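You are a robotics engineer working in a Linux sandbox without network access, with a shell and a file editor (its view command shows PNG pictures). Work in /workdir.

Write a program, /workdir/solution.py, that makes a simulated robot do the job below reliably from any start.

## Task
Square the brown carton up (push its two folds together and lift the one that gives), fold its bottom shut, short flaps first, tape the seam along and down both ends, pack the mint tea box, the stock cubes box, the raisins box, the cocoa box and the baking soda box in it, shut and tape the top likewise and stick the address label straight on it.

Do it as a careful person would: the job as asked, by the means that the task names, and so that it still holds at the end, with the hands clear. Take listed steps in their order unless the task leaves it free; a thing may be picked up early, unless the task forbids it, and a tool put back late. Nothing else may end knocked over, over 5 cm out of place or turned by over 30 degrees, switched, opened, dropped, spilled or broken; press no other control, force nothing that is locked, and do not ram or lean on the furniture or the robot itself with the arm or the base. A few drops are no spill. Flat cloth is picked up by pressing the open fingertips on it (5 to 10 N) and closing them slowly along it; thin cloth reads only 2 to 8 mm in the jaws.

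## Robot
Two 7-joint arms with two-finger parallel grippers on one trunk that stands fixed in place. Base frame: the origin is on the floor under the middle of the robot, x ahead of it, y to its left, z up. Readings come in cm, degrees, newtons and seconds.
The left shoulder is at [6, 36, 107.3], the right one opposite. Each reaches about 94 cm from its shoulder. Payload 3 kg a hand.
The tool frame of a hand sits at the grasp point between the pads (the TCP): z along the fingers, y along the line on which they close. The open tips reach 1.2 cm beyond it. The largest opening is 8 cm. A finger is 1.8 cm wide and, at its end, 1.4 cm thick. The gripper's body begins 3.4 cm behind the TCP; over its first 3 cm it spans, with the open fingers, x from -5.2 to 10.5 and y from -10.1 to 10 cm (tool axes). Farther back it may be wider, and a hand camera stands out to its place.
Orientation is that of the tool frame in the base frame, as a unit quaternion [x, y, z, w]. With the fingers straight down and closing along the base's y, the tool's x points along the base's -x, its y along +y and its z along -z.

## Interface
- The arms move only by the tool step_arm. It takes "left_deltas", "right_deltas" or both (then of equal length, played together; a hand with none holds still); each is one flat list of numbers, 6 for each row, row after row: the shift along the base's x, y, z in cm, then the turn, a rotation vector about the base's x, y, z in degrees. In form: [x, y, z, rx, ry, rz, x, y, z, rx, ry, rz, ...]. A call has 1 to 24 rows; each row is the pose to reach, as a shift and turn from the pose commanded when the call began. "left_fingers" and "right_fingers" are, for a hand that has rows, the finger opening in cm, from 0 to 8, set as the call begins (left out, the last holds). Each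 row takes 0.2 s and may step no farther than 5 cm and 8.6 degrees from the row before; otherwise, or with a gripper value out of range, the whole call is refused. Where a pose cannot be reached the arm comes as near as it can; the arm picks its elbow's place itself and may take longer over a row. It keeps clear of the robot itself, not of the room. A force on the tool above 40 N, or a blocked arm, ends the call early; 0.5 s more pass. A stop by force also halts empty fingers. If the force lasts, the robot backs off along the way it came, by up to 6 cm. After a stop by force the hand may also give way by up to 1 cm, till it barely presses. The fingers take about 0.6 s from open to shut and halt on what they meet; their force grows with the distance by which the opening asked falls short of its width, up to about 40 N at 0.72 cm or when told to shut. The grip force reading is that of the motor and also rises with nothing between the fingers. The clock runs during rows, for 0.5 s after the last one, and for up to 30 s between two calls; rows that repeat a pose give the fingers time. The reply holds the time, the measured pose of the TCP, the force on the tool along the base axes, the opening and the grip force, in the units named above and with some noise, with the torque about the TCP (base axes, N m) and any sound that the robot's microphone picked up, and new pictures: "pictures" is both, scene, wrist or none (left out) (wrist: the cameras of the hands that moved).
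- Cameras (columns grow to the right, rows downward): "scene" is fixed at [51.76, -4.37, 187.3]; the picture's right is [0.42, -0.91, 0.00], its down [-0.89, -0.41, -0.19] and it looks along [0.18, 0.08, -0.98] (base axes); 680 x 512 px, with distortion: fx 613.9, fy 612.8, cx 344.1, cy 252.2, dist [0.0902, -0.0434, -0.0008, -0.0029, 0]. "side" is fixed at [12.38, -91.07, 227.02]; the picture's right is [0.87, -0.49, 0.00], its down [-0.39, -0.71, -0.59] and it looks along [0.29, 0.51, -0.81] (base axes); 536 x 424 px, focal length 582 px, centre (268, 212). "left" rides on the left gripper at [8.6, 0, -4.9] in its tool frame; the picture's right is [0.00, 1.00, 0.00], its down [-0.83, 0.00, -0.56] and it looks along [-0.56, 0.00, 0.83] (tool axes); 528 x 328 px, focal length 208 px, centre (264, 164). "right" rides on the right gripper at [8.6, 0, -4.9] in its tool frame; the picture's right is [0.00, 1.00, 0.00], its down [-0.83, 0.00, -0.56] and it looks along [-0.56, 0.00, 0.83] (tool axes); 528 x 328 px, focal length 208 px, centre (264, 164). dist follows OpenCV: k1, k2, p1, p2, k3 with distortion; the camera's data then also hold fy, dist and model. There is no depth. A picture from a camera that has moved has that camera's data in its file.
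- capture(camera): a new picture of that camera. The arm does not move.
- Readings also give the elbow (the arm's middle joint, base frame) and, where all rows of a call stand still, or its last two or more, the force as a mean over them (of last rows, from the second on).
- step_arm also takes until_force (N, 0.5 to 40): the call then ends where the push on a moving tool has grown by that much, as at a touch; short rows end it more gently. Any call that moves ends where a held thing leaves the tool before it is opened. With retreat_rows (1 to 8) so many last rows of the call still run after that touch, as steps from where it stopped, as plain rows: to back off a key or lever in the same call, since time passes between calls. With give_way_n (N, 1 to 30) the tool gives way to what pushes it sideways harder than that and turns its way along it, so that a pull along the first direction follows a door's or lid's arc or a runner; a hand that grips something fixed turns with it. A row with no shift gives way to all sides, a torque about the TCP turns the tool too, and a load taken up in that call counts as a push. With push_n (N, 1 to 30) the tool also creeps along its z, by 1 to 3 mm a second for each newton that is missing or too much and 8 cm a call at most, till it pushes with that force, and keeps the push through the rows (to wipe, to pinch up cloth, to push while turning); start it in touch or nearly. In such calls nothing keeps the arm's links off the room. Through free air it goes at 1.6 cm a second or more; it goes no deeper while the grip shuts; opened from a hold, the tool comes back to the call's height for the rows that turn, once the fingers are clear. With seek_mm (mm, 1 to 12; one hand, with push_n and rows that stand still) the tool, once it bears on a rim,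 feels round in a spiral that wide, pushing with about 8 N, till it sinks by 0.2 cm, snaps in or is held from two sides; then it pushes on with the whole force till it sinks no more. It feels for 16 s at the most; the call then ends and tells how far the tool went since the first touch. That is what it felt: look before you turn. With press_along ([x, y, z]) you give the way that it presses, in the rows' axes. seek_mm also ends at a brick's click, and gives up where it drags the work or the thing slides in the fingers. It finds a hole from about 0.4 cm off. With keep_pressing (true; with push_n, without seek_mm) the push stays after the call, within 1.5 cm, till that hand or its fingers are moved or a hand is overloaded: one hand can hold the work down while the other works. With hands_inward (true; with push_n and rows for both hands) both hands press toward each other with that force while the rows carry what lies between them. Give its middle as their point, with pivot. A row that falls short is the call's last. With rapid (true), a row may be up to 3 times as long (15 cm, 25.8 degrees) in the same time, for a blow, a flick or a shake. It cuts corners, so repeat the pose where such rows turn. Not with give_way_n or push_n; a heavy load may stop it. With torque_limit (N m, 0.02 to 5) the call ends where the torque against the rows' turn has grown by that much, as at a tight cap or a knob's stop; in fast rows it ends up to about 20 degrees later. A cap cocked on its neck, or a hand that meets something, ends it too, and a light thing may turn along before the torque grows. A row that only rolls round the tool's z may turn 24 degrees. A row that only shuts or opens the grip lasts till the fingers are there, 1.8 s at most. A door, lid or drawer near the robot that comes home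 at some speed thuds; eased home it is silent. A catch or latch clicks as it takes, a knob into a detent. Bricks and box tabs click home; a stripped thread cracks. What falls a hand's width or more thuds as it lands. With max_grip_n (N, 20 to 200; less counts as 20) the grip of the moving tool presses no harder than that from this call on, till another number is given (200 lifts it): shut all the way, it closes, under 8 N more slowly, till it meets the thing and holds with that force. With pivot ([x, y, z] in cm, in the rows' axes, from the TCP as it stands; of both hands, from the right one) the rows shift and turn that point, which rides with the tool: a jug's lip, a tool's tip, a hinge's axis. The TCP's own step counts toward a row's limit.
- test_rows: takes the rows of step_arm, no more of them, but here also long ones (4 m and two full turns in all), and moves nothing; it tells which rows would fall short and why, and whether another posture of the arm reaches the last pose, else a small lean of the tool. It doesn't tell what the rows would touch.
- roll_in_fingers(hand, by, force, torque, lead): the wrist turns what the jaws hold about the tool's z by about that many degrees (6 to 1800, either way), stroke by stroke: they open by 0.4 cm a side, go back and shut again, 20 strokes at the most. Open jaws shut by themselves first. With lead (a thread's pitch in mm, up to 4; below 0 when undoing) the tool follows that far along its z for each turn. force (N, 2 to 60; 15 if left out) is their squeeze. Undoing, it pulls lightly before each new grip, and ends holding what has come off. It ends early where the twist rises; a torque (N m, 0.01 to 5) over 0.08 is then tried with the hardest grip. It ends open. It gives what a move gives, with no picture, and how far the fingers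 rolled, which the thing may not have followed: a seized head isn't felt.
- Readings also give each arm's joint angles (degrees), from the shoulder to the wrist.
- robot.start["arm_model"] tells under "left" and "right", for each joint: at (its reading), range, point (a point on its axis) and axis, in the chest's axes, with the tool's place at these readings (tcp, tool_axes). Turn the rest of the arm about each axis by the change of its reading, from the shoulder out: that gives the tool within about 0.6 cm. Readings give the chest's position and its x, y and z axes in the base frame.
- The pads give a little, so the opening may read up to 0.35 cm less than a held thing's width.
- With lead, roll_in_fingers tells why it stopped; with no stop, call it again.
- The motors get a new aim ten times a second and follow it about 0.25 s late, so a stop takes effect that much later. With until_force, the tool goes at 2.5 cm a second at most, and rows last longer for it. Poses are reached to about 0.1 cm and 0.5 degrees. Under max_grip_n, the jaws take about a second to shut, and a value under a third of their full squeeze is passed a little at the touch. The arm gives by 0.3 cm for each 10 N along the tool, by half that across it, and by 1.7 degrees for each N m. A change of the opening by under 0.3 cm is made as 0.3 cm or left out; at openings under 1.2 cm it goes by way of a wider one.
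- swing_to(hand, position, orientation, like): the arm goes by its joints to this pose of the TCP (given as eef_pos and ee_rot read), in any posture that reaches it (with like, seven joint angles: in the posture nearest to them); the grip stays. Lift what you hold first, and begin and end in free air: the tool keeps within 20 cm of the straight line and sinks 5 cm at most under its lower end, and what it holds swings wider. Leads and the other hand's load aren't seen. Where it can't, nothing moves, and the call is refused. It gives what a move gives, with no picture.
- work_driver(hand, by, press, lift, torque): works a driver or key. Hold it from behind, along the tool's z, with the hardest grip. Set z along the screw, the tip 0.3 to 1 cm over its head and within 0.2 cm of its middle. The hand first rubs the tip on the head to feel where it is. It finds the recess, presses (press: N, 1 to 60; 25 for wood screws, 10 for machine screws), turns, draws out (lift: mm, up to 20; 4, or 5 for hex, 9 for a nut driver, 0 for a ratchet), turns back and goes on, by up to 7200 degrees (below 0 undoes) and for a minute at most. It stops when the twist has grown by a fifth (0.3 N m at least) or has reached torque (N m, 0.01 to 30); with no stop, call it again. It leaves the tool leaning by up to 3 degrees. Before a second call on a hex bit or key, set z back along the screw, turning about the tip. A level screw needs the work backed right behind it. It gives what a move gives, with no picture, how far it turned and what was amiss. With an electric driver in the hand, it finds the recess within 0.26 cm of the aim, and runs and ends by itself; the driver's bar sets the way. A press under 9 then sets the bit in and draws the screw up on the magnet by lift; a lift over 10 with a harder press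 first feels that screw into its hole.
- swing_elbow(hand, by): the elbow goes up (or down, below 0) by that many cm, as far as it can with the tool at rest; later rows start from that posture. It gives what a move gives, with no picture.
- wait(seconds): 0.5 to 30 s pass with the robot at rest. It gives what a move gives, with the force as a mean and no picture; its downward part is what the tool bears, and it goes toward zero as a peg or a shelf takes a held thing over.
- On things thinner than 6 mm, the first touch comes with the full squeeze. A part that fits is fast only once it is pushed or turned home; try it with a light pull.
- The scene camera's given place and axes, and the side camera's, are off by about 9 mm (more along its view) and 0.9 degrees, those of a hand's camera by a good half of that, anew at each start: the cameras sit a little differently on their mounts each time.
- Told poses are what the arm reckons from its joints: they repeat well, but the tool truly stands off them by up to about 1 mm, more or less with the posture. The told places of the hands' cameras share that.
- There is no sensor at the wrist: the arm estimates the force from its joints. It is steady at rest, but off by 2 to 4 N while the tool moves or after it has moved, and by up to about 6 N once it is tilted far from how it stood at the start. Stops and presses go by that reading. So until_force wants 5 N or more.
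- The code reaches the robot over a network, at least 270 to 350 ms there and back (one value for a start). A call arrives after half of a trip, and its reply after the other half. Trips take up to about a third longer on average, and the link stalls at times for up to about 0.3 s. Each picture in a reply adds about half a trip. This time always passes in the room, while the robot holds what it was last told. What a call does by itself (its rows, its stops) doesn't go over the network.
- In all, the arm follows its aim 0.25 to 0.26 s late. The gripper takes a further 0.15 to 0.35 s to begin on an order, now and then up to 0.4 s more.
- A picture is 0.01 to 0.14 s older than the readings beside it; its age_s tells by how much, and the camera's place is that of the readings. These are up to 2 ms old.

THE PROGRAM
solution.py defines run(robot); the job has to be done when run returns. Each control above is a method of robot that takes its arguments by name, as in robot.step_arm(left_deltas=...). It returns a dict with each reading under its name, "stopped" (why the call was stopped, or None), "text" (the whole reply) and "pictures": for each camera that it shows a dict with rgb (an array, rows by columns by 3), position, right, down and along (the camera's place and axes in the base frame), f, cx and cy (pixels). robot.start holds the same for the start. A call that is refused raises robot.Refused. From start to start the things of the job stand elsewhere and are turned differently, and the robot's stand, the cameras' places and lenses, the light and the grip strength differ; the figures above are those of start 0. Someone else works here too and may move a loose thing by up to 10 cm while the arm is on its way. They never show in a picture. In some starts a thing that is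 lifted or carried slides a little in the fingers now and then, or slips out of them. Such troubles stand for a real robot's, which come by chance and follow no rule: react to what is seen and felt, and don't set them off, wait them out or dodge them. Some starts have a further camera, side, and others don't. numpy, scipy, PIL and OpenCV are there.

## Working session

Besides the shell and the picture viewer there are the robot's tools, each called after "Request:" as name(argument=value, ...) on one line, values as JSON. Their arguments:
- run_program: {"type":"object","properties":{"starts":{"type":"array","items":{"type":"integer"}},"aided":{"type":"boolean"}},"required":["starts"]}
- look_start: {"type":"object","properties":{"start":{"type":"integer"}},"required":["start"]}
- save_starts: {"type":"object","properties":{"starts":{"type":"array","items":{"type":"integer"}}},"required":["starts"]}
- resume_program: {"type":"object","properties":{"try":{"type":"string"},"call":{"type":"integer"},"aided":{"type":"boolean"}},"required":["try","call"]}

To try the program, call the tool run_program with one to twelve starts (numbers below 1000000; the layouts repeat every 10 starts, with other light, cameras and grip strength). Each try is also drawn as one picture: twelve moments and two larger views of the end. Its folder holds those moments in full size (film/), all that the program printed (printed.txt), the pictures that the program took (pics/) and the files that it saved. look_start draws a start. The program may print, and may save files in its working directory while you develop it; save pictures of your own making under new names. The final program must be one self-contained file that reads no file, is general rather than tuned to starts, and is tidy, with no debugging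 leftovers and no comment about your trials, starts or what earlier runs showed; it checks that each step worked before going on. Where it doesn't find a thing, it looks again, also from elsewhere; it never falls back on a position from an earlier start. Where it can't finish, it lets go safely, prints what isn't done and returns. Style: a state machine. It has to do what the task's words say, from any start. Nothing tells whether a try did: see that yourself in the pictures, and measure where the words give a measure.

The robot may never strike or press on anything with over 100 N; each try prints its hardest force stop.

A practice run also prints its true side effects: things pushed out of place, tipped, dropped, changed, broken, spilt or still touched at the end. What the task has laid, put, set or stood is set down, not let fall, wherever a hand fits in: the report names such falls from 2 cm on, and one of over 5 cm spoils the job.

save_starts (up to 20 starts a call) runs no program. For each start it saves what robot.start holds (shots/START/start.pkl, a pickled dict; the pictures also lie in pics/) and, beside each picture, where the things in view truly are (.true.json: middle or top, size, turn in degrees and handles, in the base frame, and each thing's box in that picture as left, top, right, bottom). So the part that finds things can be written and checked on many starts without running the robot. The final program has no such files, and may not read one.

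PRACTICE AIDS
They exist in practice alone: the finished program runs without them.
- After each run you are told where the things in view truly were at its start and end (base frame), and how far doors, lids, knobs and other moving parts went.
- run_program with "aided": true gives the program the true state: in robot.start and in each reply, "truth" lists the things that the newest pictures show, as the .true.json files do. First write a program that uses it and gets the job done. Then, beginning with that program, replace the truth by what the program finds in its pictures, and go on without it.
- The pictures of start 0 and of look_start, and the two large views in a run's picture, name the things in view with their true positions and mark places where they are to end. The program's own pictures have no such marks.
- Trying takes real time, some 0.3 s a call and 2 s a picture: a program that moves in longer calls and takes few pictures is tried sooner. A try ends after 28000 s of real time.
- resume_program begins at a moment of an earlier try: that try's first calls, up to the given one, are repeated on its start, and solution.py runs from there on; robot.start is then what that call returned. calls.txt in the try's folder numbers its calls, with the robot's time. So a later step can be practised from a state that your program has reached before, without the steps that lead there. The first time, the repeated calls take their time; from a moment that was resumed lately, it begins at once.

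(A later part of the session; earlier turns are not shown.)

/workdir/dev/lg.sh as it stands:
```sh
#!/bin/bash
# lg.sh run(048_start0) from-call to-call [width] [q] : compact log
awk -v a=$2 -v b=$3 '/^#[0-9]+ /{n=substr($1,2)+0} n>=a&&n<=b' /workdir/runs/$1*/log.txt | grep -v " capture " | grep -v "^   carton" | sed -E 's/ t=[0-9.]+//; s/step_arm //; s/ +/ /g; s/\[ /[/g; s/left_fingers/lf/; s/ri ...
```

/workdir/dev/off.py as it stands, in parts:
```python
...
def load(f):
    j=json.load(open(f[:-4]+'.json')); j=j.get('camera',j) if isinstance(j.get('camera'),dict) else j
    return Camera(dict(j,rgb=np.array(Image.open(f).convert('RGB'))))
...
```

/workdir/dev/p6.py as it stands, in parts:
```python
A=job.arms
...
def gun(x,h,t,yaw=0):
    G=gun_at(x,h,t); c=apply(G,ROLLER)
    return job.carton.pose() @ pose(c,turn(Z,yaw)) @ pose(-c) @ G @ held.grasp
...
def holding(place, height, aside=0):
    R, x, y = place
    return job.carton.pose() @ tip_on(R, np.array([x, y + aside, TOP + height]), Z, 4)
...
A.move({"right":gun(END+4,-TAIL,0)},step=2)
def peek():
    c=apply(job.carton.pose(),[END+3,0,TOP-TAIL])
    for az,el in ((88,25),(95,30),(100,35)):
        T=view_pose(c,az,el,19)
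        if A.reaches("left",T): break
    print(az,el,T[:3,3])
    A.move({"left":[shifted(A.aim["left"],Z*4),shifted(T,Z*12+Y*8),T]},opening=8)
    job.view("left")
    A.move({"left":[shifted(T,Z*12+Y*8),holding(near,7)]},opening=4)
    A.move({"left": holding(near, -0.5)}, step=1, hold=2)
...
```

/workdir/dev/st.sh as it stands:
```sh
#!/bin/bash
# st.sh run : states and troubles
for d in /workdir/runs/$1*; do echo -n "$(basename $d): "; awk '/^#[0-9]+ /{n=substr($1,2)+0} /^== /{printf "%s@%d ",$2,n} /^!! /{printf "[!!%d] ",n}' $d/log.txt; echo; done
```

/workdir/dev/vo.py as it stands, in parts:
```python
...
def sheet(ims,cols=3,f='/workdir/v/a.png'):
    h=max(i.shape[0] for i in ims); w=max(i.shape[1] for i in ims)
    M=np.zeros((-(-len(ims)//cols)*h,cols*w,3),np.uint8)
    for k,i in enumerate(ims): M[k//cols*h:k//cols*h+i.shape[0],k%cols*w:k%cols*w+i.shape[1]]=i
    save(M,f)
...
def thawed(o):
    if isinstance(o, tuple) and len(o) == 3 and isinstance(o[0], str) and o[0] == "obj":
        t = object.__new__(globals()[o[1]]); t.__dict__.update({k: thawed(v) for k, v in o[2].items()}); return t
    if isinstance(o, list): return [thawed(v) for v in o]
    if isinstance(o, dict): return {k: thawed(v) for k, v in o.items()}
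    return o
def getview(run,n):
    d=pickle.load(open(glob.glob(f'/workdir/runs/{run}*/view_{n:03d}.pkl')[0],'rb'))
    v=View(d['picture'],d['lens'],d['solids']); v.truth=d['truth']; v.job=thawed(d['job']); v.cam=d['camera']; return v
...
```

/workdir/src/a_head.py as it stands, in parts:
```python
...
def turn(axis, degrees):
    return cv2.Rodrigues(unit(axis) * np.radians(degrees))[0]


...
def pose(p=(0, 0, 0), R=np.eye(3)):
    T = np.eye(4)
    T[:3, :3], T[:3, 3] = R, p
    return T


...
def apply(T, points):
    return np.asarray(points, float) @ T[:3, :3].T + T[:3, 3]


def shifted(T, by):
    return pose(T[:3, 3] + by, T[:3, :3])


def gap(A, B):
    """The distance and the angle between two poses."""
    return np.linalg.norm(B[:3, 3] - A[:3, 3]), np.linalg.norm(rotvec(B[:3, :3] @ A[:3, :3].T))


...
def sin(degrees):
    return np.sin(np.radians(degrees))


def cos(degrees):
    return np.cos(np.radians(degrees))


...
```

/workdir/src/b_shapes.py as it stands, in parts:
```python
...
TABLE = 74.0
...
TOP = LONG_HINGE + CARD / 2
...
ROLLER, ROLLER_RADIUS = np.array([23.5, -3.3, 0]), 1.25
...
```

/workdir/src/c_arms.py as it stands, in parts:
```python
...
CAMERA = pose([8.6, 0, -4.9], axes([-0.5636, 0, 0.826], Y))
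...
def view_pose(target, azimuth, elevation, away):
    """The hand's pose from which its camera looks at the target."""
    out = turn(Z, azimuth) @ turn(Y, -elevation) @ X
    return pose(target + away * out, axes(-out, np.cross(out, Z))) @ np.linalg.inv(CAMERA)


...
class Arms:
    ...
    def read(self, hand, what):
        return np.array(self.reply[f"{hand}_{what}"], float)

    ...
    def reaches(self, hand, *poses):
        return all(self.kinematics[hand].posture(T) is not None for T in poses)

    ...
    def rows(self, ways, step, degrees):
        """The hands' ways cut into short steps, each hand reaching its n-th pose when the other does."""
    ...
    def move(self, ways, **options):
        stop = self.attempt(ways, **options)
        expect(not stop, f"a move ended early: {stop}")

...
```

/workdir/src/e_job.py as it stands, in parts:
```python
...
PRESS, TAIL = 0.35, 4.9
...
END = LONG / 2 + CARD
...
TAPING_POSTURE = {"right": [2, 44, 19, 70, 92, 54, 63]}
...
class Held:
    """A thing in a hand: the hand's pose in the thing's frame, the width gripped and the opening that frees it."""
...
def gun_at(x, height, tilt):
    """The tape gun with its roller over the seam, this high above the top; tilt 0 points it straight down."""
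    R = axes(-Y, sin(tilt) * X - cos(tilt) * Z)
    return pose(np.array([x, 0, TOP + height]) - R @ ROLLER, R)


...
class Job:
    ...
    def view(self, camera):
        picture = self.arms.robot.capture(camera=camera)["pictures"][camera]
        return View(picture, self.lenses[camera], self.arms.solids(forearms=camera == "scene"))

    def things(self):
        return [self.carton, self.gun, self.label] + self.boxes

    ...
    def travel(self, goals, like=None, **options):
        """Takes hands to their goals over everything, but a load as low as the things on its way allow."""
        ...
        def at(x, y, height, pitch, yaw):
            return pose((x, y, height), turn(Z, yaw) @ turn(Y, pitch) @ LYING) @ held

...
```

Request:
resume_program(try="runs/063_start29", call=96)

```text
start 29: the program ran to its end; ended at 279 s after 32 calls; force stops 0; side effects: lp carton back bottom is still touched; lp carton front bottom is still touched; lp gun is still touched; picture: runs/076_start29/film.png
truly, at the start (base frame, cm): brown carton middle [71.0, 5.5, 74.2], turned -90.0 degrees; mint tea box middle [88.3, 26.6, 76.0], turned 0.0 degrees; brown carton inside top [66.5, 5.5, 81.8], turned -90.0 degrees; stock cubes box middle [63.3, 37.8, 75.3], turned -98.0 degrees; raisins box middle [73.5, 26.0, 75.6], turned -38.0 degrees; cocoa box middle [83.9, 36.7, 76.0], turned -64.0 degrees; baking soda box middle [89.7, 19.0, 75.5], turned -88.0 degrees; address label middle [61.5, -43.0, 81.5], turned -90.0 degrees; brown carton right bottom flap middle [62.5, -13.0, 74.4], turned to -0.0 degrees (shut 90.0, open 0.0); brown carton back bottom flap middle [62.1, -9.5, 75.1], turned to 0.0 degrees (shut 90.0, open 0.0); green tape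 gun middle [72.9, -29.5, 76.9], turned 0.0 degrees; brown carton right wall middle [71.0, -13.0, 74.4], turned to 2.0 degrees (shut 90.0, open 0.0); brown carton back wall middle [71.0, -9.5, 75.1], turned to 178.0 degrees (shut 90.0, open 0.0); label feeder middle [64.1, -43.0, 77.7], turned -90.0 degrees; brown carton right top flap middle [79.5, -13.0, 74.4], turned to -0.0 degrees (shut 90.0, open 0.0); brown carton back top flap middle [79.9, -9.5, 75.1], turned to 0.0 degrees (shut 90.0, open 0.0)
truly, at the end (base frame, cm): brown carton middle [65.3, 7.4, 86.6], turned 173.0 degrees; mint tea box middle [88.3, 26.6, 76.0], turned 0.0 degrees; brown carton inside top [64.3, -0.2, 91.1], turned 173.0 degrees; stock cubes box middle [63.3, 37.8, 75.3], turned -98.0 degrees; raisins box middle [73.5, 26.0, 75.6], turned -38.0 degrees; cocoa box middle [83.9, 36.7, 76.0], turned -64.0 degrees; baking soda box middle [89.7, 19.0, 75.5], turned -88.0 degrees; address label middle [61.5, -43.0, 81.5], turned -90.0 degrees; brown carton right bottom flap middle [56.7, 0.6, 91.1], turned to 92.8 degrees (shut 90.0, open 0.0); green tape gun middle [86.1, -4.8, 98.0], turned 172.0 degrees; brown carton right wall middle [52.9, 1.3, 86.6], turned to 87.4 degrees (shut 90.0, open 0.0); brown carton back bottom flap middle [63.2, -4.0, 91.7], turned to 90.3 degrees (shut 90.0, open 0.0); brown carton front bottom flap middle [64.8, 3.6, 91.7], turned to 90.4 degrees (shut 90.0, open 0.0); brown carton back wall middle [62.7, -7.7, 86.6], turned to 92.6 degrees (shut 90.0, open 0.0); brown carton right top flap middle [52.9, 1.3, 78.1], turned to -0.0 degrees (shut 90.0, open 0.0); brown carton left bottom flap middle [71.3, -1.0, 91.1], turned to 93.8 degrees (shut 90.0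, open 0.0)
truly, parts that move: brown carton right bottom flap turns from 90 (shut) to 0 (open) degrees: -0 at the start, -0 to 92.9 on the way, 92.8 at the end; brown carton back bottom flap turns from 90 (shut) to 0 (open) degrees: 0 at the start, 0 to 90.3 on the way, 90.3 at the end; brown carton right wall turns from 90 (shut) to 0 (open) degrees: 2 at the start, 2 to 87.4 on the way, 87.4 at the end; brown carton back wall turns from 90 (shut) to 0 (open) degrees: 178 at the start, 92.4 to 178 on the way, 92.6 at the end; brown carton right top flap turns from 90 (shut) to 0 (open) degrees: -0 at the start, -0 to -0 on the way, -0 at the end; brown carton back top flap turns from 90 (shut) to 0 (open) degrees: 0 at the start, 0 to 1.3 on the way, 1.3 at the end; brown carton left top flap turns from 90 (shut) to 0 (open) degrees: 0 at the start, 0 to 0 on the way, 0 at the end; brown carton left wall turns from 90 (shut) to 0 (open) degrees: 87.6 at the start, 87.4 to 87.6 on the way, 87.4 at the end
9 1.56 | 6 1.55 | 3 1.6 | 0 1.46 | -3 1.46 | -6 1.51 | -9 1.52 | -12 1.41 | -15 1.62 | -18 1.3 | -21 1.33 | -24 1.31 | halted
```

Request:
resume_program(try="runs/063_start29", call=96)

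```text
start 29: the program ran to its end; ended at 232 s after 10 calls; force stops 0; side effects: lp carton back bottom is still touched; lp carton front bottom is still touched; lp gun is still touched; picture: runs/077_start29/film.png
truly, at the start (base frame, cm): brown carton middle [71.0, 5.5, 74.2], turned -90.0 degrees; mint tea box middle [88.3, 26.6, 76.0], turned 0.0 degrees; brown carton inside top [66.5, 5.5, 81.8], turned -90.0 degrees; stock cubes box middle [63.3, 37.8, 75.3], turned -98.0 degrees; raisins box middle [73.5, 26.0, 75.6], turned -38.0 degrees; cocoa box middle [83.9, 36.7, 76.0], turned -64.0 degrees; baking soda box middle [89.7, 19.0, 75.5], turned -88.0 degrees; address label middle [61.5, -43.0, 81.5], turned -90.0 degrees; brown carton right bottom flap middle [62.5, -13.0, 74.4], turned to -0.0 degrees (shut 90.0, open 0.0); brown carton back bottom flap middle [62.1, -9.5, 75.1], turned to 0.0 degrees (shut 90.0, open 0.0); green tape gun middle [72.9, -29.5, 76.9], turned 0.0 degrees; brown carton right wall middle [71.0, -13.0, 74.4], turned to 2.0 degrees (shut 90.0, open 0.0); brown carton back wall middle [71.0, -9.5, 75.1], turned to 178.0 degrees (shut 90.0, open 0.0); label feeder middle [64.1, -43.0, 77.7], turned -90.0 degrees; brown carton right top flap middle [79.5, -13.0, 74.4], turned to -0.0 degrees (shut 90.0, open 0.0); brown carton back top flap middle [79.9, -9.5, 75.1], turned to 0.0 degrees (shut 90.0, open 0.0)
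truly, at the end (base frame, cm): brown carton middle [65.5, 7.5, 86.7], turned 172.0 degrees; mint tea box middle [88.3, 26.6, 76.0], turned 0.0 degrees; brown carton inside top [64.4, -0.1, 91.1], turned 172.0 degrees; stock cubes box middle [63.3, 37.8, 75.3], turned -98.0 degrees; raisins box middle [73.5, 26.0, 75.6], turned -38.0 degrees; cocoa box middle [83.9, 36.7, 76.0], turned -64.0 degrees; baking soda box middle [89.7, 19.0, 75.5], turned -88.0 degrees; address label middle [61.5, -43.0, 81.5], turned -90.0 degrees; brown carton right bottom flap middle [56.7, 0.8, 91.1], turned to 92.9 degrees (shut 90.0, open 0.0); green tape gun middle [78.6, -3.6, 102.1], turned -7.0 degrees; brown carton right wall middle [53.0, 1.5, 86.6], turned to 87.4 degrees (shut 90.0, open 0.0); brown carton back bottom flap middle [63.2, -3.9, 91.7], turned to 90.3 degrees (shut 90.0, open 0.0); brown carton front bottom flap middle [64.9, 3.7, 91.7], turned to 90.4 degrees (shut 90.0, open 0.0); brown carton back wall middle [62.6, -7.6, 86.7], turned to 92.6 degrees (shut 90.0, open 0.0); brown carton left bottom flap middle [71.4, -1.0, 91.1], turned to 93.8 degrees (shut 90.0, open 0.0); brown carton right top flap middle [53.0, 1.5, 78.1], turned to -0.0 degrees (shut 90.0, open 0.0)
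truly, parts that move: brown carton right bottom flap turns from 90 (shut) to 0 (open) degrees: -0 at the start, -0 to 92.9 on the way, 92.9 at the end; brown carton back bottom flap turns from 90 (shut) to 0 (open) degrees: 0 at the start, 0 to 90.3 on the way, 90.3 at the end; brown carton right wall turns from 90 (shut) to 0 (open) degrees: 2 at the start, 2 to 87.4 on the way, 87.4 at the end; brown carton back wall turns from 90 (shut) to 0 (open) degrees: 178 at the start, 92.4 to 178 on the way, 92.6 at the end; brown carton right top flap turns from 90 (shut) to 0 (open) degrees: -0 at the start, -0 to -0 on the way, -0 at the end; brown carton back top flap turns from 90 (shut) to 0 (open) degrees: 0 at the start, 0 to 1.3 on the way, 1.3 at the end; brown carton left top flap turns from 90 (shut) to 0 (open) degrees: 0 at the start, 0 to 0 on the way, 0 at the end; brown carton left wall turns from 90 (shut) to 0 (open) degrees: 87.6 at the start, 87.4 to 87.6 on the way, 87.4 at the end
9 1.56 rip | halted
```

```bash
cd /workdir/dev; for r in 076 077; do ./lg.sh $r 96 106 230 m;  grep -h "right_opening\|o=" ../runs/$r*/log.txt | grep -o "|r.* o=[0-9.]*" | grep -o "o=.*" | tr '\n' ' '; echo; done; python3 - <<'E'
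exec(open('/workdir/dev/vo.py').read())
ims=[]
for r in ('076','077'):
    n=int(glob.glob(f'/workdir/runs/{r}*/view_*.pkl')[0][-7:-4]); v=getview(r,n); ims.append(np.clip(v.rgb,0,255).astype(np.uint8))
d=np.clip(np.abs(ims[0].astype(int)-ims[1])*3,0,255).astype(np.uint8)
sheet(ims+[d],cols=2)
E
```

```text
#97 |r p=[79.8 -22.0 96.2] F=[3.8 -0.4 -2.1] M=[-0.53, 0.07, 0.53] 
#98 |r p=[79.8 -22.0 96.1] F=[3.6 -0.2 -2.1] M=[-0.57, 0.07, 0.55] 
#99 swing_elbow hand=right by=25 |r p=[79.8 -22.0 96.2] F=[4.9 -0.4 -3.5] M=[-0.34, 0.06, 0.73] right hand OOR: row 1
#100 |r p=[82.5 -4.2 96.1] F=[2.9 2.1 -2.7] M=[-0.48, 0.01, 0.48] 
#101 |r p=[82.5 -4.2 104.7] F=[4.4 1.8 -3.0] M=[-0.37, 0.02, 0.63] 
#102 lf=4.0 |l p=[55.8 -0.1 100.3] F=[-0.4 0.7 1.4] M=[0.03, -0.1, 0.0] 
#103 |l p=[55.8 -0.2 93.3] F=[-0.6 0.9 11.9] M=[-0.06, 0.07, 0.07] 
#105 |r p=[77.5 -3.4 105.1] F=[6.0 0.0 -2.] M=[-0.39, 0.07, 0.83] 
#106 |r p=[76.2 -3.4 105.2] F=[12.0 -0.2 -2.5] M=[-0.43, -0.89, 0.74] 
o=2.2 o=2.2 o=2.2 o=2.2 o=2.2 o=2.2 o=2.2 o=2.2 o=2.2 o=2.2 o=2.2 o=2.2 o=2.2 o=2.2 o=2.2 o=2.2 o=2.2 o=2.2 o=2.2 o=2.2 o=2.2 o=2.2 o=2.2 o=2.2 o=2.2 o=2.2 o=2.2 o=2.2 o=2.2 
#97 |r p=[79.8 -22.0 96.1] F=[3.6 -0.8 -2.2] M=[-0.57, 0.02, 0.51] 
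#98 |r p=[79.8 -22.0 96.1] F=[3.8 -0.8 -2.3] M=[-0.56, 0.03, 0.54] 
#99 swing_elbow hand=right by=25 |r p=[79.8 -22.0 96.1] F=[5.0 -0.2 -3.2] M=[-0.38, 0.06, 0.79] right hand OOR: row 1
#100 |r p=[82.6 -4.2 96.1] F=[2.8 2.0 -2.8] M=[-0.49, -0.01, 0.49] 
#101 |r p=[82.6 -4.2 104.9] F=[4.8 1.6 -3.4] M=[-0.32, 0.07, 0.62] 
#102 lf=4.0 |l p=[55.8 -0.2 100.3] F=[-0.7 0.9 1.6] M=[0.01, -0.14, 0.02] 
#103 |l p=[55.8 -0.3 93.3] F=[-0.1 1.0 12.0] M=[0.03, 0.02, 0.05] 
#105 |r p=[77.5 -3.4 105.2] F=[6.3 0.4 -1.8] M=[-0.33, 0.15, 0.86] 
#106 |r p=[76.2 -3.3 105.2] F=[11.4 -0.5 -2.0] M=[-0.47, -0.89, 0.76] heard: rip
o=2.2 o=2.2 o=2.2 o=2.2 o=2.2 o=2.2 o=2.2 
```

View /workdir/v/a.png

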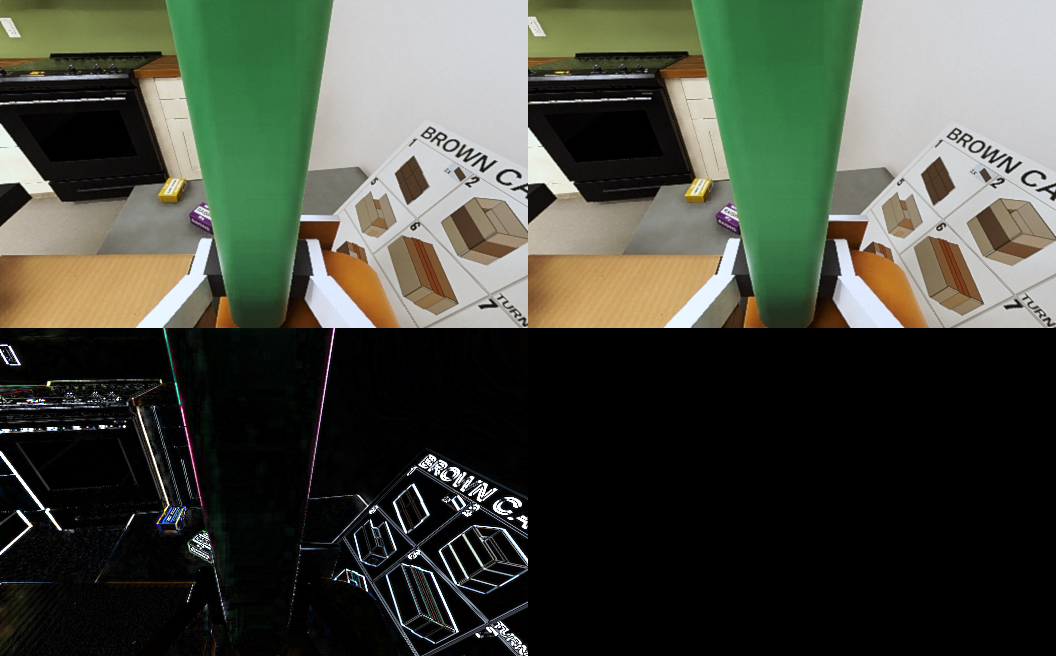

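```bash
cd /workdir/dev; python3 - <<'E'
s=open('p6.py').read()
s=s[:s.index('def peek')]+'''A.move({"right":gun(END+4,7,0)},step=2)
c=apply(job.carton.pose(),[END+4,0,TOP+7])
for az,el,aw in ((85,10,17),(125,15,17),(165,15,17)):
    T=view_pose(c,az,el,aw); T=T@CAMERA@pose(R=turn(Z,180))@np.linalg.inv(CAMERA) if 0 else T
    print(A.reaches("left",T),T[:3,3])
    A.travel({"left":T},94.5,opening=8)
    job.view("left")
A.move({"left":[shifted(T,-X*5+Z*3),holding(near,7)]},opening=4)
A.move({"left": holding(near, -0.5)}, step=1, hold=2)
A.move({"right":gun(END+4,-TAIL,0)},step=2)
A.sounds.clear()
def go(*p,**k):
    A.move({"right":[gun(*q) for q in p]},hold=2,**k)
    if p[-1][0]<END+1: print(p[-1][1],round(gap(A.at('right'),A.aim['right'])[1],2),*A.sounds,end=' | ')
    if A.sounds: raise Halt
for k in range(8):
    go((END+1.75,-TAIL,0),step=1,degrees=3)
    go((END+0.2,-TAIL,0),step=.3)
    go((END+0.2,-TAIL+1,0),step=.3)
raise Halt
'''
open('p8.py','w').write(s)
E
./build.py resume=063_start29:96 patch=@p8.py
```

```text
/workdir/runs/063_start29/state_096_tape.pkl
```

Request:
resume_program(try="runs/063_start29", call=96)

```text
start 29: the program ran to its end; ended at 288 s after 39 calls; force stops 0; side effects: lp carton back bottom is still touched; lp carton front bottom is still touched; lp gun is still touched; picture: runs/078_start29/film.png
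truly, at the start (base frame, cm): brown carton middle [71.0, 5.5, 74.2], turned -90.0 degrees; mint tea box middle [88.3, 26.6, 76.0], turned 0.0 degrees; brown carton inside top [66.5, 5.5, 81.8], turned -90.0 degrees; stock cubes box middle [63.3, 37.8, 75.3], turned -98.0 degrees; raisins box middle [73.5, 26.0, 75.6], turned -38.0 degrees; cocoa box middle [83.9, 36.7, 76.0], turned -64.0 degrees; baking soda box middle [89.7, 19.0, 75.5], turned -88.0 degrees; address label middle [61.5, -43.0, 81.5], turned -90.0 degrees; brown carton right bottom flap middle [62.5, -13.0, 74.4], turned to -0.0 degrees (shut 90.0, open 0.0); brown carton back bottom flap middle [62.1, -9.5, 75.1], turned to 0.0 degrees (shut 90.0, open 0.0); green tape gun middle [72.9, -29.5, 76.9], turned 0.0 degrees; brown carton right wall middle [71.0, -13.0, 74.4], turned to 2.0 degrees (shut 90.0, open 0.0); brown carton back wall middle [71.0, -9.5, 75.1], turned to 178.0 degrees (shut 90.0, open 0.0); label feeder middle [64.1, -43.0, 77.7], turned -90.0 degrees; brown carton right top flap middle [79.5, -13.0, 74.4], turned to -0.0 degrees (shut 90.0, open 0.0); brown carton back top flap middle [79.9, -9.5, 75.1], turned to 0.0 degrees (shut 90.0, open 0.0)
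truly, at the end (base frame, cm): brown carton middle [65.4, 7.4, 86.6], turned 172.0 degrees; mint tea box middle [88.3, 26.6, 76.0], turned 0.0 degrees; brown carton inside top [64.3, -0.2, 91.1], turned 172.0 degrees; stock cubes box middle [63.3, 37.8, 75.3], turned -98.0 degrees; raisins box middle [73.5, 26.0, 75.6], turned -38.0 degrees; cocoa box middle [83.9, 36.7, 76.0], turned -64.0 degrees; baking soda box middle [89.7, 19.0, 75.5], turned -88.0 degrees; address label middle [61.5, -43.0, 81.5], turned -90.0 degrees; brown carton right bottom flap middle [56.7, 0.7, 91.1], turned to 92.9 degrees (shut 90.0, open 0.0); green tape gun middle [80.7, -4.1, 102.4], turned -24.0 degrees; brown carton right wall middle [52.9, 1.4, 86.6], turned to 87.4 degrees (shut 90.0, open 0.0); brown carton back bottom flap middle [63.1, -3.9, 91.7], turned to 90.4 degrees (shut 90.0, open 0.0); brown carton front bottom flap middle [64.9, 3.7, 91.7], turned to 90.4 degrees (shut 90.0, open 0.0); brown carton back wall middle [62.6, -7.7, 86.6], turned to 92.6 degrees (shut 90.0, open 0.0); brown carton right top flap middle [52.9, 1.4, 78.1], turned to -0.0 degrees (shut 90.0, open 0.0); brown carton left bottom flap middle [71.3, -1.0, 91.1], turned to 93.8 degrees (shut 90.0, open 0.0)
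truly, parts that move: brown carton right bottom flap turns from 90 (shut) to 0 (open) degrees: -0 at the start, -0 to 92.9 on the way, 92.9 at the end; brown carton back bottom flap turns from 90 (shut) to 0 (open) degrees: 0 at the start, 0 to 90.4 on the way, 90.4 at the end; brown carton right wall turns from 90 (shut) to 0 (open) degrees: 2 at the start, 2 to 87.4 on the way, 87.4 at the end; brown carton back wall turns from 90 (shut) to 0 (open) degrees: 178 at the start, 92.4 to 178 on the way, 92.6 at the end; brown carton right top flap turns from 90 (shut) to 0 (open) degrees: -0 at the start, -0 to -0 on the way, -0 at the end; brown carton back top flap turns from 90 (shut) to 0 (open) degrees: 0 at the start, 0 to 1.3 on the way, 1.3 at the end; brown carton left top flap turns from 90 (shut) to 0 (open) degrees: 0 at the start, 0 to 0 on the way, 0 at the end; brown carton left wall turns from 90 (shut) to 0 (open) degrees: 87.6 at the start, 87.4 to 87.6 on the way, 87.4 at the end
True [ 79.9   3.5 104.6]
True [ 75.4   1.8 105.2]
True [ 72.8  -2.  105.2]
-4.9 1.79 | -3.9000000000000004 1.7 | -4.9 1.79 | -3.9000000000000004 1.62 | -4.9 1.65 | -3.9000000000000004 1.54 | -4.9 1.57 | -3.9000000000000004 1.57 | -4.9 1.57 | -3.9000000000000004 1.57 | -4.9 1.54 | -3.9000000000000004 1.57 | -4.9 1.62 | -3.9000000000000004 1.57 | -4.9 1.65 | -3.9000000000000004 1.56 | halted
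```

Request:
resume_program(try="runs/063_start29", call=96)

```text
start 29: the program ran to its end; ended at 289 s after 39 calls; force stops 0; side effects: lp carton back bottom is still touched; lp carton front bottom is still touched; lp gun is still touched; picture: runs/079_start29/film.png
truly, at the start (base frame, cm): brown carton middle [71.0, 5.5, 74.2], turned -90.0 degrees; mint tea box middle [88.3, 26.6, 76.0], turned 0.0 degrees; brown carton inside top [66.5, 5.5, 81.8], turned -90.0 degrees; stock cubes box middle [63.3, 37.8, 75.3], turned -98.0 degrees; raisins box middle [73.5, 26.0, 75.6], turned -38.0 degrees; cocoa box middle [83.9, 36.7, 76.0], turned -64.0 degrees; baking soda box middle [89.7, 19.0, 75.5], turned -88.0 degrees; address label middle [61.5, -43.0, 81.5], turned -90.0 degrees; brown carton right bottom flap middle [62.5, -13.0, 74.4], turned to -0.0 degrees (shut 90.0, open 0.0); brown carton back bottom flap middle [62.1, -9.5, 75.1], turned to 0.0 degrees (shut 90.0, open 0.0); green tape gun middle [72.9, -29.5, 76.9], turned 0.0 degrees; brown carton right wall middle [71.0, -13.0, 74.4], turned to 2.0 degrees (shut 90.0, open 0.0); brown carton back wall middle [71.0, -9.5, 75.1], turned to 178.0 degrees (shut 90.0, open 0.0); label feeder middle [64.1, -43.0, 77.7], turned -90.0 degrees; brown carton right top flap middle [79.5, -13.0, 74.4], turned to -0.0 degrees (shut 90.0, open 0.0); brown carton back top flap middle [79.9, -9.5, 75.1], turned to 0.0 degrees (shut 90.0, open 0.0)
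truly, at the end (base frame, cm): brown carton middle [65.4, 7.4, 86.6], turned 172.0 degrees; mint tea box middle [88.3, 26.6, 76.0], turned 0.0 degrees; brown carton inside top [64.3, -0.2, 91.1], turned 172.0 degrees; stock cubes box middle [63.3, 37.8, 75.3], turned -98.0 degrees; raisins box middle [73.5, 26.0, 75.6], turned -38.0 degrees; cocoa box middle [83.9, 36.7, 76.0], turned -64.0 degrees; baking soda box middle [89.7, 19.0, 75.5], turned -88.0 degrees; address label middle [61.5, -43.0, 81.5], turned -90.0 degrees; brown carton right bottom flap middle [56.7, 0.7, 91.1], turned to 92.8 degrees (shut 90.0, open 0.0); green tape gun middle [80.8, -4.0, 102.3], turned -25.0 degrees; brown carton right wall middle [52.9, 1.4, 86.6], turned to 87.4 degrees (shut 90.0, open 0.0); brown carton back bottom flap middle [63.2, -3.9, 91.7], turned to 90.4 degrees (shut 90.0, open 0.0); brown carton front bottom flap middle [64.9, 3.6, 91.7], turned to 90.4 degrees (shut 90.0, open 0.0); brown carton back wall middle [62.6, -7.7, 86.6], turned to 92.6 degrees (shut 90.0, open 0.0); brown carton right top flap middle [53.0, 1.4, 78.1], turned to -0.0 degrees (shut 90.0, open 0.0); brown carton left bottom flap middle [71.3, -1.0, 91.1], turned to 93.8 degrees (shut 90.0, open 0.0)
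truly, parts that move: brown carton right bottom flap turns from 90 (shut) to 0 (open) degrees: -0 at the start, -0 to 92.9 on the way, 92.8 at the end; brown carton back bottom flap turns from 90 (shut) to 0 (open) degrees: 0 at the start, 0 to 90.4 on the way, 90.4 at the end; brown carton right wall turns from 90 (shut) to 0 (open) degrees: 2 at the start, 2 to 87.4 on the way, 87.4 at the end; brown carton back wall turns from 90 (shut) to 0 (open) degrees: 178 at the start, 92.4 to 178 on the way, 92.6 at the end; brown carton right top flap turns from 90 (shut) to 0 (open) degrees: -0 at the start, -0 to -0 on the way, -0 at the end; brown carton back top flap turns from 90 (shut) to 0 (open) degrees: 0 at the start, 0 to 1.3 on the way, 1.3 at the end; brown carton left top flap turns from 90 (shut) to 0 (open) degrees: 0 at the start, 0 to 0 on the way, 0 at the end; brown carton left wall turns from 90 (shut) to 0 (open) degrees: 87.6 at the start, 87.4 to 87.6 on the way, 87.4 at the end
True [ 79.9   3.5 104.6]
True [ 75.4   1.8 105.2]
True [ 72.8  -2.  105.2]
-4.9 1.58 | -3.9000000000000004 1.61 | -4.9 1.53 | -3.9000000000000004 1.6 | -4.9 1.67 | -3.9000000000000004 1.49 | -4.9 1.42 | -3.9000000000000004 1.49 | -4.9 1.52 | -3.9000000000000004 1.34 | -4.9 1.56 | -3.9000000000000004 1.34 | -4.9 1.45 | -3.9000000000000004 1.49 | -4.9 1.38 | -3.9000000000000004 1.42 | halted
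```

```bash
cd /workdir/dev; python3 - <<'E'
exec(open('/workdir/dev/vo.py').read())
ims=[]
for r in ('078','079'):
    for f in sorted(glob.glob(f'/workdir/runs/{r}*/view_*.pkl')):
        v=getview(r,int(f[-7:-4])); ims.append(cv2.resize(np.clip(v.rgb[100:260,184:344],0,255).astype(np.uint8),None,fx=2.2,fy=2.2,interpolation=cv2.INTER_CUBIC)[::-1,::-1])
sheet(ims,cols=3)
E
```

```text
(no output)
```

View /workdir/v/a.png

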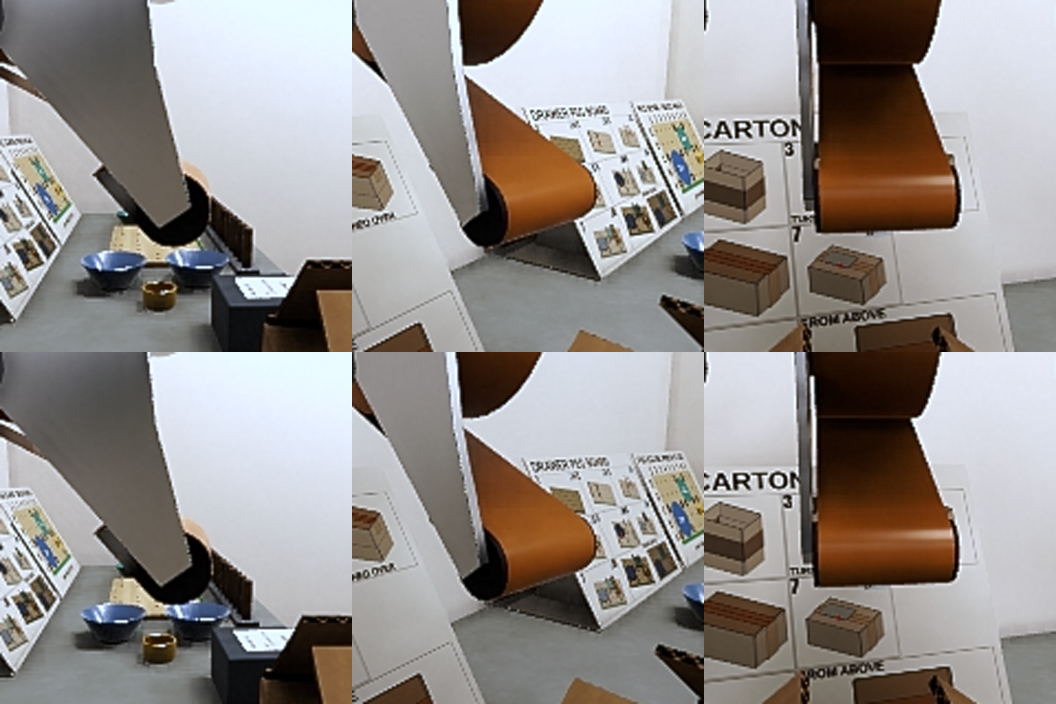

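```bash
cd /workdir/runs; for r in 064 065 066 067 068 069 070 071 072; do d=$(ls -d ${r}*); echo "$d: $(cat $d/printed.txt | tr '\n' ' ' | cut -c1-420)"; done; for d in 04[4-9]* 05* 06[0-3]*; do [ -f $d/log.txt ] && awk -v d=$d '/^== tape/{n++; c=0; on=1; r=0} /^== /&&!/tape$/{if(on&&!r)s=s" none"; on=0} /^== (return|check)/{if(on&&!r)s=s" none"; on=0} on&&/^#/{c++; if(!r&&/rip/){r=1; match($0,/t=[0-9.]+/); s=s" "c"@"substr($0,RSTART+2,RLENGTH-2)}} END{if(n)printf "%s:%s | ", d,s}' $d/log.txt; done
```

```text
064_start27: halted 
065_start27: 8 [ 4.6  0.7 -0.5] [] [] 6 [ 3.  -0.6  1. ] [] [] 4 [ 5.2 -1.3  0.3] [] [] 3 [ 5.6 -1.  -0.7] [] [] 2 [ 4.9 -0.4 -1.8] [] [] 1 [ 5.3 -2.6 -2.2] [] [] 0 [ 5.  -0.4  1.9] [] [] -1 [ 5.4 -1.7 -0.4] [] [] -2 [ 5.7 -2.1 -3.6] [] [] -4 [ 5.4 -0.1  0.8] [] [] [66.4 -1.8 -9.7 88.1 53.1 94.8 53.2 94.9] halted 
066_start27: 0 0 [ 3.5 -0.8 -0.4] ['rip'] ['rip', 'rip'] halted 
067_start27: [-0.2  1.  14.9] 23.6 1.5 [ 2.4 -2.7 -6.4] 0.11 2.2 [0.05, 0.18] 1.25 [ 2.2 -3.  -6.2] 0.06 2.2 [0.07, 0.05] 1.0 [ 3.6 -2.9 -6.9] -0.34 2.2 [0.08, 0.45] 0.75 [ 6.4 -1.7 -7.4] -0.63 2.2 [0.12, 0.89] rip 0.5 [ 7.3 -2.1 -8.2] -0.7 2.2 [0.13, 1.08] rip 0.25 [ 8.  -3.  -6.8] -0.68 2.24 [0.12, 1.08] rip 0.0 [ 6.4 -1.6 -5.9] -0.8 2.24 [0.17, 1.1] rip -0.25 [ 7.4 -3.3 -5.2] -0.76 2.28 [0.17, 1.02] rip -0.5 [ 8.4 -3.7 -5.9] -
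068_start27: 8 -0.69 rip | halted 
069_start27: 13.1 (-4.9, 0) [ 4.6 -6.6] [0.09, 0.05] 12.3 (-4.9, 0) [ 4.4 -6.8] [0.05, 0.67] 12.3 (-1, 0) [ 3.5 -7.1] [0.03, 0.61] 9.35 (2.2, 8) [ 1.9 -7.7] [0.07, 0.33] 9.35 (1.3, 8) [ 1.3 -5.4] [0.05, 0.26] 9.35 (1.2, 8) [ 1.1 -5. ] [0.07, 0.26] 9.35 (1.1, 8) [ 2.  -5.5] [0.1, 0.26] 9.35 (1.0, 8) [ 1.4 -4.2] [0.03, 0.26] 9.35 (0.9, 8) [ 1.8 -3.6] [0.08, 0.14] 9.35 (0.7, 8) [1.9 1.8] [0.25, 0.19] 4.35 (0.9, 8) [ 4.1 -1.2] [0.12,
070_start27: 13.1 (-4.9, 0) [ 2.1 -5.9] [0.08, 0.08] 12.3 (-4.9, 0) [ 4.1 -5.8] [0.09, 0.64] 12.3 (-1, 0) [ 3.7 -8.1] [0.06, 0.48] expect:raise Trouble(complaint) < move:expect(not stop, f"a move ended early: {stop}") < <module>: < run:exec(PATCH, globals() | dict(job=job)) Trouble('a move ended early: stopped in row 6 (right hand): the held thing left the tool; the commanded pose is now the measured one') 
071_start29: 13.1 (-4.9, 0) [ 4.9 -2.8] [0.01, 0.11] 12.3 (-4.9, 0) [ 6.5 -2.1] [0.07, 0.09] 12.3 (-1, 0) [ 6.7 -5.1] [0.08, 0.25] 11.75 (-4.9, 0) [ 8.7 -2.9] [0.2, 1.31] rip halted 
072_start29: 1.75 (-4.9, 0) 0.06 [0.01, 0.11] 0.2 (-4.9, 0) -0.83 [0.24, 1.66] rip halted 
044_start1: 8@694.0 | 047_start1: 8@694.2 | 048_start0: 8@453.2 8@569.0 none | 048_start2: 8@319.6 8@436.2 8@522.0 8@606.3 8@690.6 | 048_start8: 8@266.3 8@648.1 | 050_start4: 9@303.5 9@453.2 | 051_start2: 9@336.5 9@491.6 9@649.3 9@807.5 9@902.6 9@998.6 9@1092.2 | 052_start10: 10@275.3 none | 052_start12: 10@305.5 10@434.0 10@600.6 none none | 052_start15: 10@268.5 10@437.6 10@605.9 | 052_start16: 10@255.8 10@422.2 10@587.5 10@777.0 | 052_start17: 10@256.8 | 052_start19: 10@224.8 10@387.6 10@564.7 10@768.6 | 054_start16: | 055_start16: 10@256.6 | 058_start16: 10@255.8 | 059_start16: 10@255.8 | 062_start16: none 11@320.8 | 063_start20: 11@224.2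 | 063_start21: 12@271.5 | 063_start22: none none none | 063_start23: 14@318.7 11@469.1 | 063_start24: 20@275.9 none | 063_start25: 12@239.5 11@719.0 | 063_start26: 11@253.1 11@684.8 | 063_start27: | 063_start28: 11@285.1 11@808.7 | 063_start29: none 11@405.6 11@887.1 | 
```

```bash
cd /workdir/runs; awk '/def take_gun/,/def return_gun/' 052_start15/solution.py | cut -c1-170 | head -48 | grep -v '"""\|^$'; grep -n "^GUN_GRASP\|^PRESS\|^TAPING_POS" 052_start15/solution.py; cd ../dev; ./st.sh 052_start15 | tr '\n' ' '; 
```

```text
    def take_gun(self):
        self.bring_carton_back()
        self.park()
        self.look_at_gun()
        if self.gun_home is None:
            self.gun_home = self.gun.numbers.copy()
        for _ in range(2):
            free = self.free_place(self.gun.numbers)
            if not np.array_equal(free, self.gun.numbers):
                self.slide_gun(free)
                self.look_at_gun()
        self.grip_gun(GUN_GRASP)
        self.gun_grasp = GUN_GRASP
        self.arms.shift(["right"], Z * 8, step=2)
        return self.tape
    def tape(self):
        def gun(*place):
            return self.carton.pose() @ gun_at(*place) @ self.gun_grasp
        def roll(*places, **options):
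            self.arms.move({"right": [gun(*place) for place in places]}, **options)
        def feel(*place):
            expect(self.arms.touch("right", gun(*place), step=0.1, force=6), "the roller does not meet the carton")
            return apply(np.linalg.inv(self.carton.pose()) @ self.arms.aim["right"] @ np.linalg.inv(self.gun_grasp), ROLLER)
        def holding(place, height, aside=0):
            R, x, y = place
            return self.carton.pose() @ tip_on(R, np.array([x, y + aside, TOP + height]), Z, 4)
        near, beside, middle = (turn(Y, -15) @ DOWN, -9, 0), (turn(X, -45) @ axes(-Z, Y), 6, 5), (DOWN, 3, 0)
        self.approach_carton(lambda: {"right": gun(END + 5, 4, 0)}, step=3, degrees=6, like=TAPING_POSTURE)
        self.arms.lift_elbow("right")
        self.travel({"left": holding(near, 7)}, opening=4)
        self.arms.move({"left": holding(near, -0.5)}, step=1, hold=2)
        roll((END + 4, -TAIL, 0), step=2)
        roll((END + 1.75, -TAIL, 0), step=1, hold=2)
        roll((END + 0.2, -TAIL, 0), step=0.3, hold=2)
        roll((END + 0.2, 0, 0), step=0.6, hold=2)
        roll((END + 0.6, 1, 3), (END + 0.2, 2.0, 6), (END - 1, 2.2, 8), step=0.6, degrees=3, hold=2)
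        self.gun_grasp = shifted(self.gun_grasp, X * (TOP + ROLLER_RADIUS - feel(END - 1, -0.5, 8)[2]))
        top = ROLLER_RADIUS - PRESS
733:GUN_GRASP, GUN_OPENING = pose((5.6, 0, 0), DOWN), 4.2
734:PRESS, TAIL = 0.35, 4.9
744:TAPING_POSTURE = {"right": [2, 44, 19, 70, 92, 54, 63]}
052_start15: survey@0 make_room@14 slide_flat@24 make_room@34 slide_flat@34 square_up@34 stand_up@50 fold_short_flaps@69 fold_long_flaps@79 take_gun@89 tape@104 return_gun@131 check_tape@142 [!!152] take_gun@157 tape@172 return_gun@199 check_tape@210 [!!221] take_gun@226 tape@241 return_gun@268 check_tape@279 turn_over@290 spread_flaps@324 pack@353 pack@363 pack@373 [!!375] pack@377 [!!379] pack@380 [!!382] pack@383 [!!385]  
```

```bash
cd /workdir/dev; cat vo.py | head -40; grep -n "^#97 \|^#96 \|^#95 " ../runs/063_start29/log.txt | cut -c1-200; sed -n 97,99p ../runs/063_start29/calls.txt | cut -c1-200; ls ../runs/077*/film
```

```text
import pickle,glob,json,sys,time
from PIL import Image
for f in sorted(glob.glob('/workdir/src/[a-e]_*.py')): exec(compile(open(f).read(),f,'exec'))
np.set_printoptions(precision=2, suppress=True, linewidth=200)
def save(im,f='/workdir/v/a.png'): Image.fromarray(np.clip(np.asarray(im),0,255).astype(np.uint8)).save(f)
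def tool(r,h): return pose(r[h+'_eef_pos'],Rotation.from_quat(r[h+'_ee_rot']).as_matrix())
def solids(r): return [apply(tool(r,h),s) for h in ('left','right') for s in hand_solids(r[h+'_opening'])]
def views_of(run,lens,pat='*'):
    out=[]
    for f in sorted(glob.glob(f'/workdir/runs/{run}/snap_{pat}.pkl')):
        s=pickle.load(open(f,'rb')); cam=list(s['pictures'])[0]
        if cam=='side': continue
        v=View(s['pictures'][cam],lens[cam],solids(s['reading'])); v.cam=cam; v.truth={t['name']:t for t in s.get('truth',[])}; out.append(v)
    return out
def draw(v,shape,k=1.5,reach=4,crop=False):
    im=cv2.resize(np.clip(v.rgb*(0.6+0.4*v.open_pixels()[...,None]),0,255).astype(np.uint8),None,fx=k,fy=k,interpolation=cv2.INTER_CUBIC)
    pts,edge,clear=v.edges(shape,reach)
    at=v.project(along_edges(np.vstack([c for c,_ in shape]),pts))
    for a,e,c in zip(at,edge,clear):
        d=np.linalg.norm(a-e)
        cv2.circle(im,tuple(int(x*16) for x in a*k-0.5),20,(0,255,0) if c and d<1.5 else (255,0,0),-1,cv2.LINE_AA,4)
        if c and d>0.7: cv2.line(im,tuple(int(x*16) for x in a*k-0.5),tuple(int(x*16) for x in (a+(e-a)*4)*k-0.5),(0,255,255),1,cv2.LINE_AA,4)
    if crop and len(at):
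        lo=np.maximum(at.min(0)*k-25,0).astype(int); hi=(at.max(0)*k+25).astype(int); im=im[lo[1]:hi[1],lo[0]:hi[0]]
    return im
def sheet(ims,cols=3,f='/workdir/v/a.png'):
    h=max(i.shape[0] for i in ims); w=max(i.shape[1] for i in ims)
    M=np.zeros((-(-len(ims)//cols)*h,cols*w,3),np.uint8)
    for k,i in enumerate(ims): M[k//cols*h:k//cols*h+i.shape[0],k%cols*w:k%cols*w+i.shape[1]]=i
    save(M,f)
def newlens(): return {c:np.zeros(7) for c in ('scene','left','right')}
def thawed(o):
    if isinstance(o, tuple) and len(o) == 3 and isinstance(o[0], str) and o[0] == "obj":
        t = object.__new__(globals()[o[1]]); t.__dict__.update({k: thawed(v) for k, v in o[2].items()}); return t
    if isinstance(o, list): return [thawed(v) for v in o]
    if isinstance(o, dict): return {k: thawed(v) for k, v in o.items()}
    return o
def getview(run,n):
    d=pickle.load(open(glob.glob(f'/workdir/runs/{run}*/view_{n:03d}.pkl')[0],'rb'))
    v=View(d['picture'],d['lens'],d['solids']); v.truth=d['truth']; v.job=thawed(d['job']); v.cam=d['camera']; return v
151:#95 step_arm right_fingers=0.0 t=205.4 |r n=4 p=[ 73.3 -31.   76.9] F=[-0.5 -0.3  2.1] M=[-0.09, 0.37, 0.22] o=2.2 q=[-7, 48, 13, 95, -15, 39, 13] 
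152:#96 step_arm  t=206.9 |r n=3 p=[ 73.3 -31.   79.3] F=[ 2.5 -1.2 -6.8] M=[-0.1, 0.64, 0.16] o=2.2 q=[-8, 45, 13, 96, -14, 40, 12] 
155:#97 step_arm  t=212.7 |r n=24 p=[ 79.8 -22.   96.2] F=[ 3.7 -0.8 -2.2] M=[-0.57, 0.04, 0.49] o=2.2 q=[-36, 63, 48, 81, 57, 64, 54] 
97 212.7 s step_arm
98 213.7 s step_arm
99 215.4 s swing_elbow
00_205s.png
01_205s.png
02_218s.png
03_218s.png
04_218s.png
05_218s.png
06_230s.png
07_230s.png
08_230s.png
09_230s.png
10_232s.png
11_232s.png
```

```bash
cd /workdir/dev; tail -5 vo.py; cat > t17.py <<'E'
exec(open('/workdir/dev/vo.py').read())
name,calls,fr=pickle.load(open('/workdir/runs/063_start29/state_096_tape.pkl','rb')); job=thawed(fr)
job.held={h:Held(next(t for t in job.things() if t.name==v[1]),*v[2]) for h,v in job.held.items()}
A=job.arms; A.reply={'right_opening':2.2,'left_opening':8,'right_joint angles':[-8,45,13,96,-14,40,12]}
held=job.held['right']
def gun(*p): return job.carton.pose()@gun_at(*p)@held.grasp
low, sideways = TABLE + 3 + ROLLER_RADIUS - job.carton.height - TOP, job.carton.pose()[:3, 1]
def follow(ways,**o):
    for r in A.rows(ways,o['step'],o['degrees']):
        G=r['right']@np.linalg.inv(held.grasp)
        rim=apply(G,[ROLLER+[1.25*cos(a),1.25*sin(a),z] for a in range(0,360,30) for z in (-2.9,2.6)])
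        print(r['right'][:3,3],apply(G,ROLLER),round(rim[:,2].min()-74,1),G[:3,0])
    return True
A.follow=follow
job.travel({"right": shifted(gun(END + 4, low, 0), -18 * sideways)}, step=3, degrees=6, like=TAPING_POSTURE)
E
python3 t17.py
```

```text
    return o
def getview(run,n):
    d=pickle.load(open(glob.glob(f'/workdir/runs/{run}*/view_{n:03d}.pkl')[0],'rb'))
    v=View(d['picture'],d['lens'],d['solids']); v.truth=d['truth']; v.job=thawed(d['job']); v.cam=d['camera']; return v
def getstate(run,name,k=-1): return thawed(pickle.load(open(sorted(glob.glob(f'/workdir/runs/{run}*/state_*_{name}.pkl'))[k],'rb'))[2])
[ 73.58 -30.58  80.1 ] [ 91.23 -35.04  79.85] 2.9 [ 1.   -0.07 -0.  ]
[ 73.85 -30.21  80.8 ] [ 91.14 -35.88  80.22] 3.2 [ 0.99 -0.14 -0.01]
[ 74.13 -29.84  81.49] [ 90.96 -36.68  80.51] 3.4 [ 0.98 -0.21 -0.02]
[ 74.4  -29.46  82.19] [ 90.71 -37.41  80.73] 3.6 [ 0.96 -0.27 -0.03]
[ 74.67 -29.09  82.9 ] [ 90.39 -37.97  80.58] 3.4 [ 0.94 -0.33 -0.07]
[ 74.94 -28.71  83.61] [ 89.99 -38.44  80.38] 3.2 [ 0.91 -0.39 -0.11]
[ 75.22 -28.34  84.32] [ 89.53 -38.79  80.14] 3.0 [ 0.88 -0.44 -0.16]
[ 75.49 -27.97  85.03] [ 89.   -39.02  79.87] 2.7 [ 0.85 -0.48 -0.2 ]
[ 75.76 -27.59  86.24] [ 88.43 -38.99  79.84] 2.7 [ 0.81 -0.52 -0.27]
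[ 76.04 -27.22  87.44] [ 87.81 -38.82  79.82] 2.8 [ 0.77 -0.54 -0.33]
[ 76.31 -26.85  88.65] [ 87.14 -38.51  79.81] 2.8 [ 0.73 -0.56 -0.4 ]
[ 76.58 -26.47  89.85] [ 86.43 -38.06  79.85] 2.9 [ 0.68 -0.57 -0.46]
[ 76.85 -26.1   90.91] [ 85.7  -37.32  79.63] 2.8 [ 0.64 -0.56 -0.53]
[ 77.13 -25.72  91.96] [ 84.93 -36.45  79.5 ] 2.8 [ 0.58 -0.55 -0.6 ]
[ 77.4  -25.35  93.02] [ 84.14 -35.45  79.45] 2.8 [ 0.53 -0.52 -0.67]
[ 77.67 -24.98  94.07] [ 83.32 -34.32  79.51] 3.0 [ 0.48 -0.5  -0.73]
[ 77.94 -24.6   94.63] [ 82.5  -32.97  79.12] 2.7 [ 0.42 -0.45 -0.79]
[ 78.22 -24.23  95.18] [ 81.66 -31.53  78.87] 2.6 [ 0.36 -0.4  -0.84]
[ 78.49 -23.85  95.74] [ 80.81 -30.    78.76] 2.7 [ 0.3  -0.35 -0.89]
[ 78.76 -23.48  96.3 ] [ 79.96 -28.4   78.81] 2.9 [ 0.24 -0.29 -0.93]
[ 79.04 -23.11  96.26] [ 79.11 -26.71  78.42] 2.7 [ 0.18 -0.22 -0.96]
[ 79.31 -22.73  96.22] [ 78.26 -24.98  78.19] 2.6 [ 0.12 -0.15 -0.98]
[ 79.58 -22.36  96.19] [ 77.42 -23.24  78.14] 2.7 [ 0.06 -0.07 -1.  ]
[ 79.85 -21.99  96.15] [ 76.59 -21.5   78.25] 3.0 [-0.  0. -1.]
```

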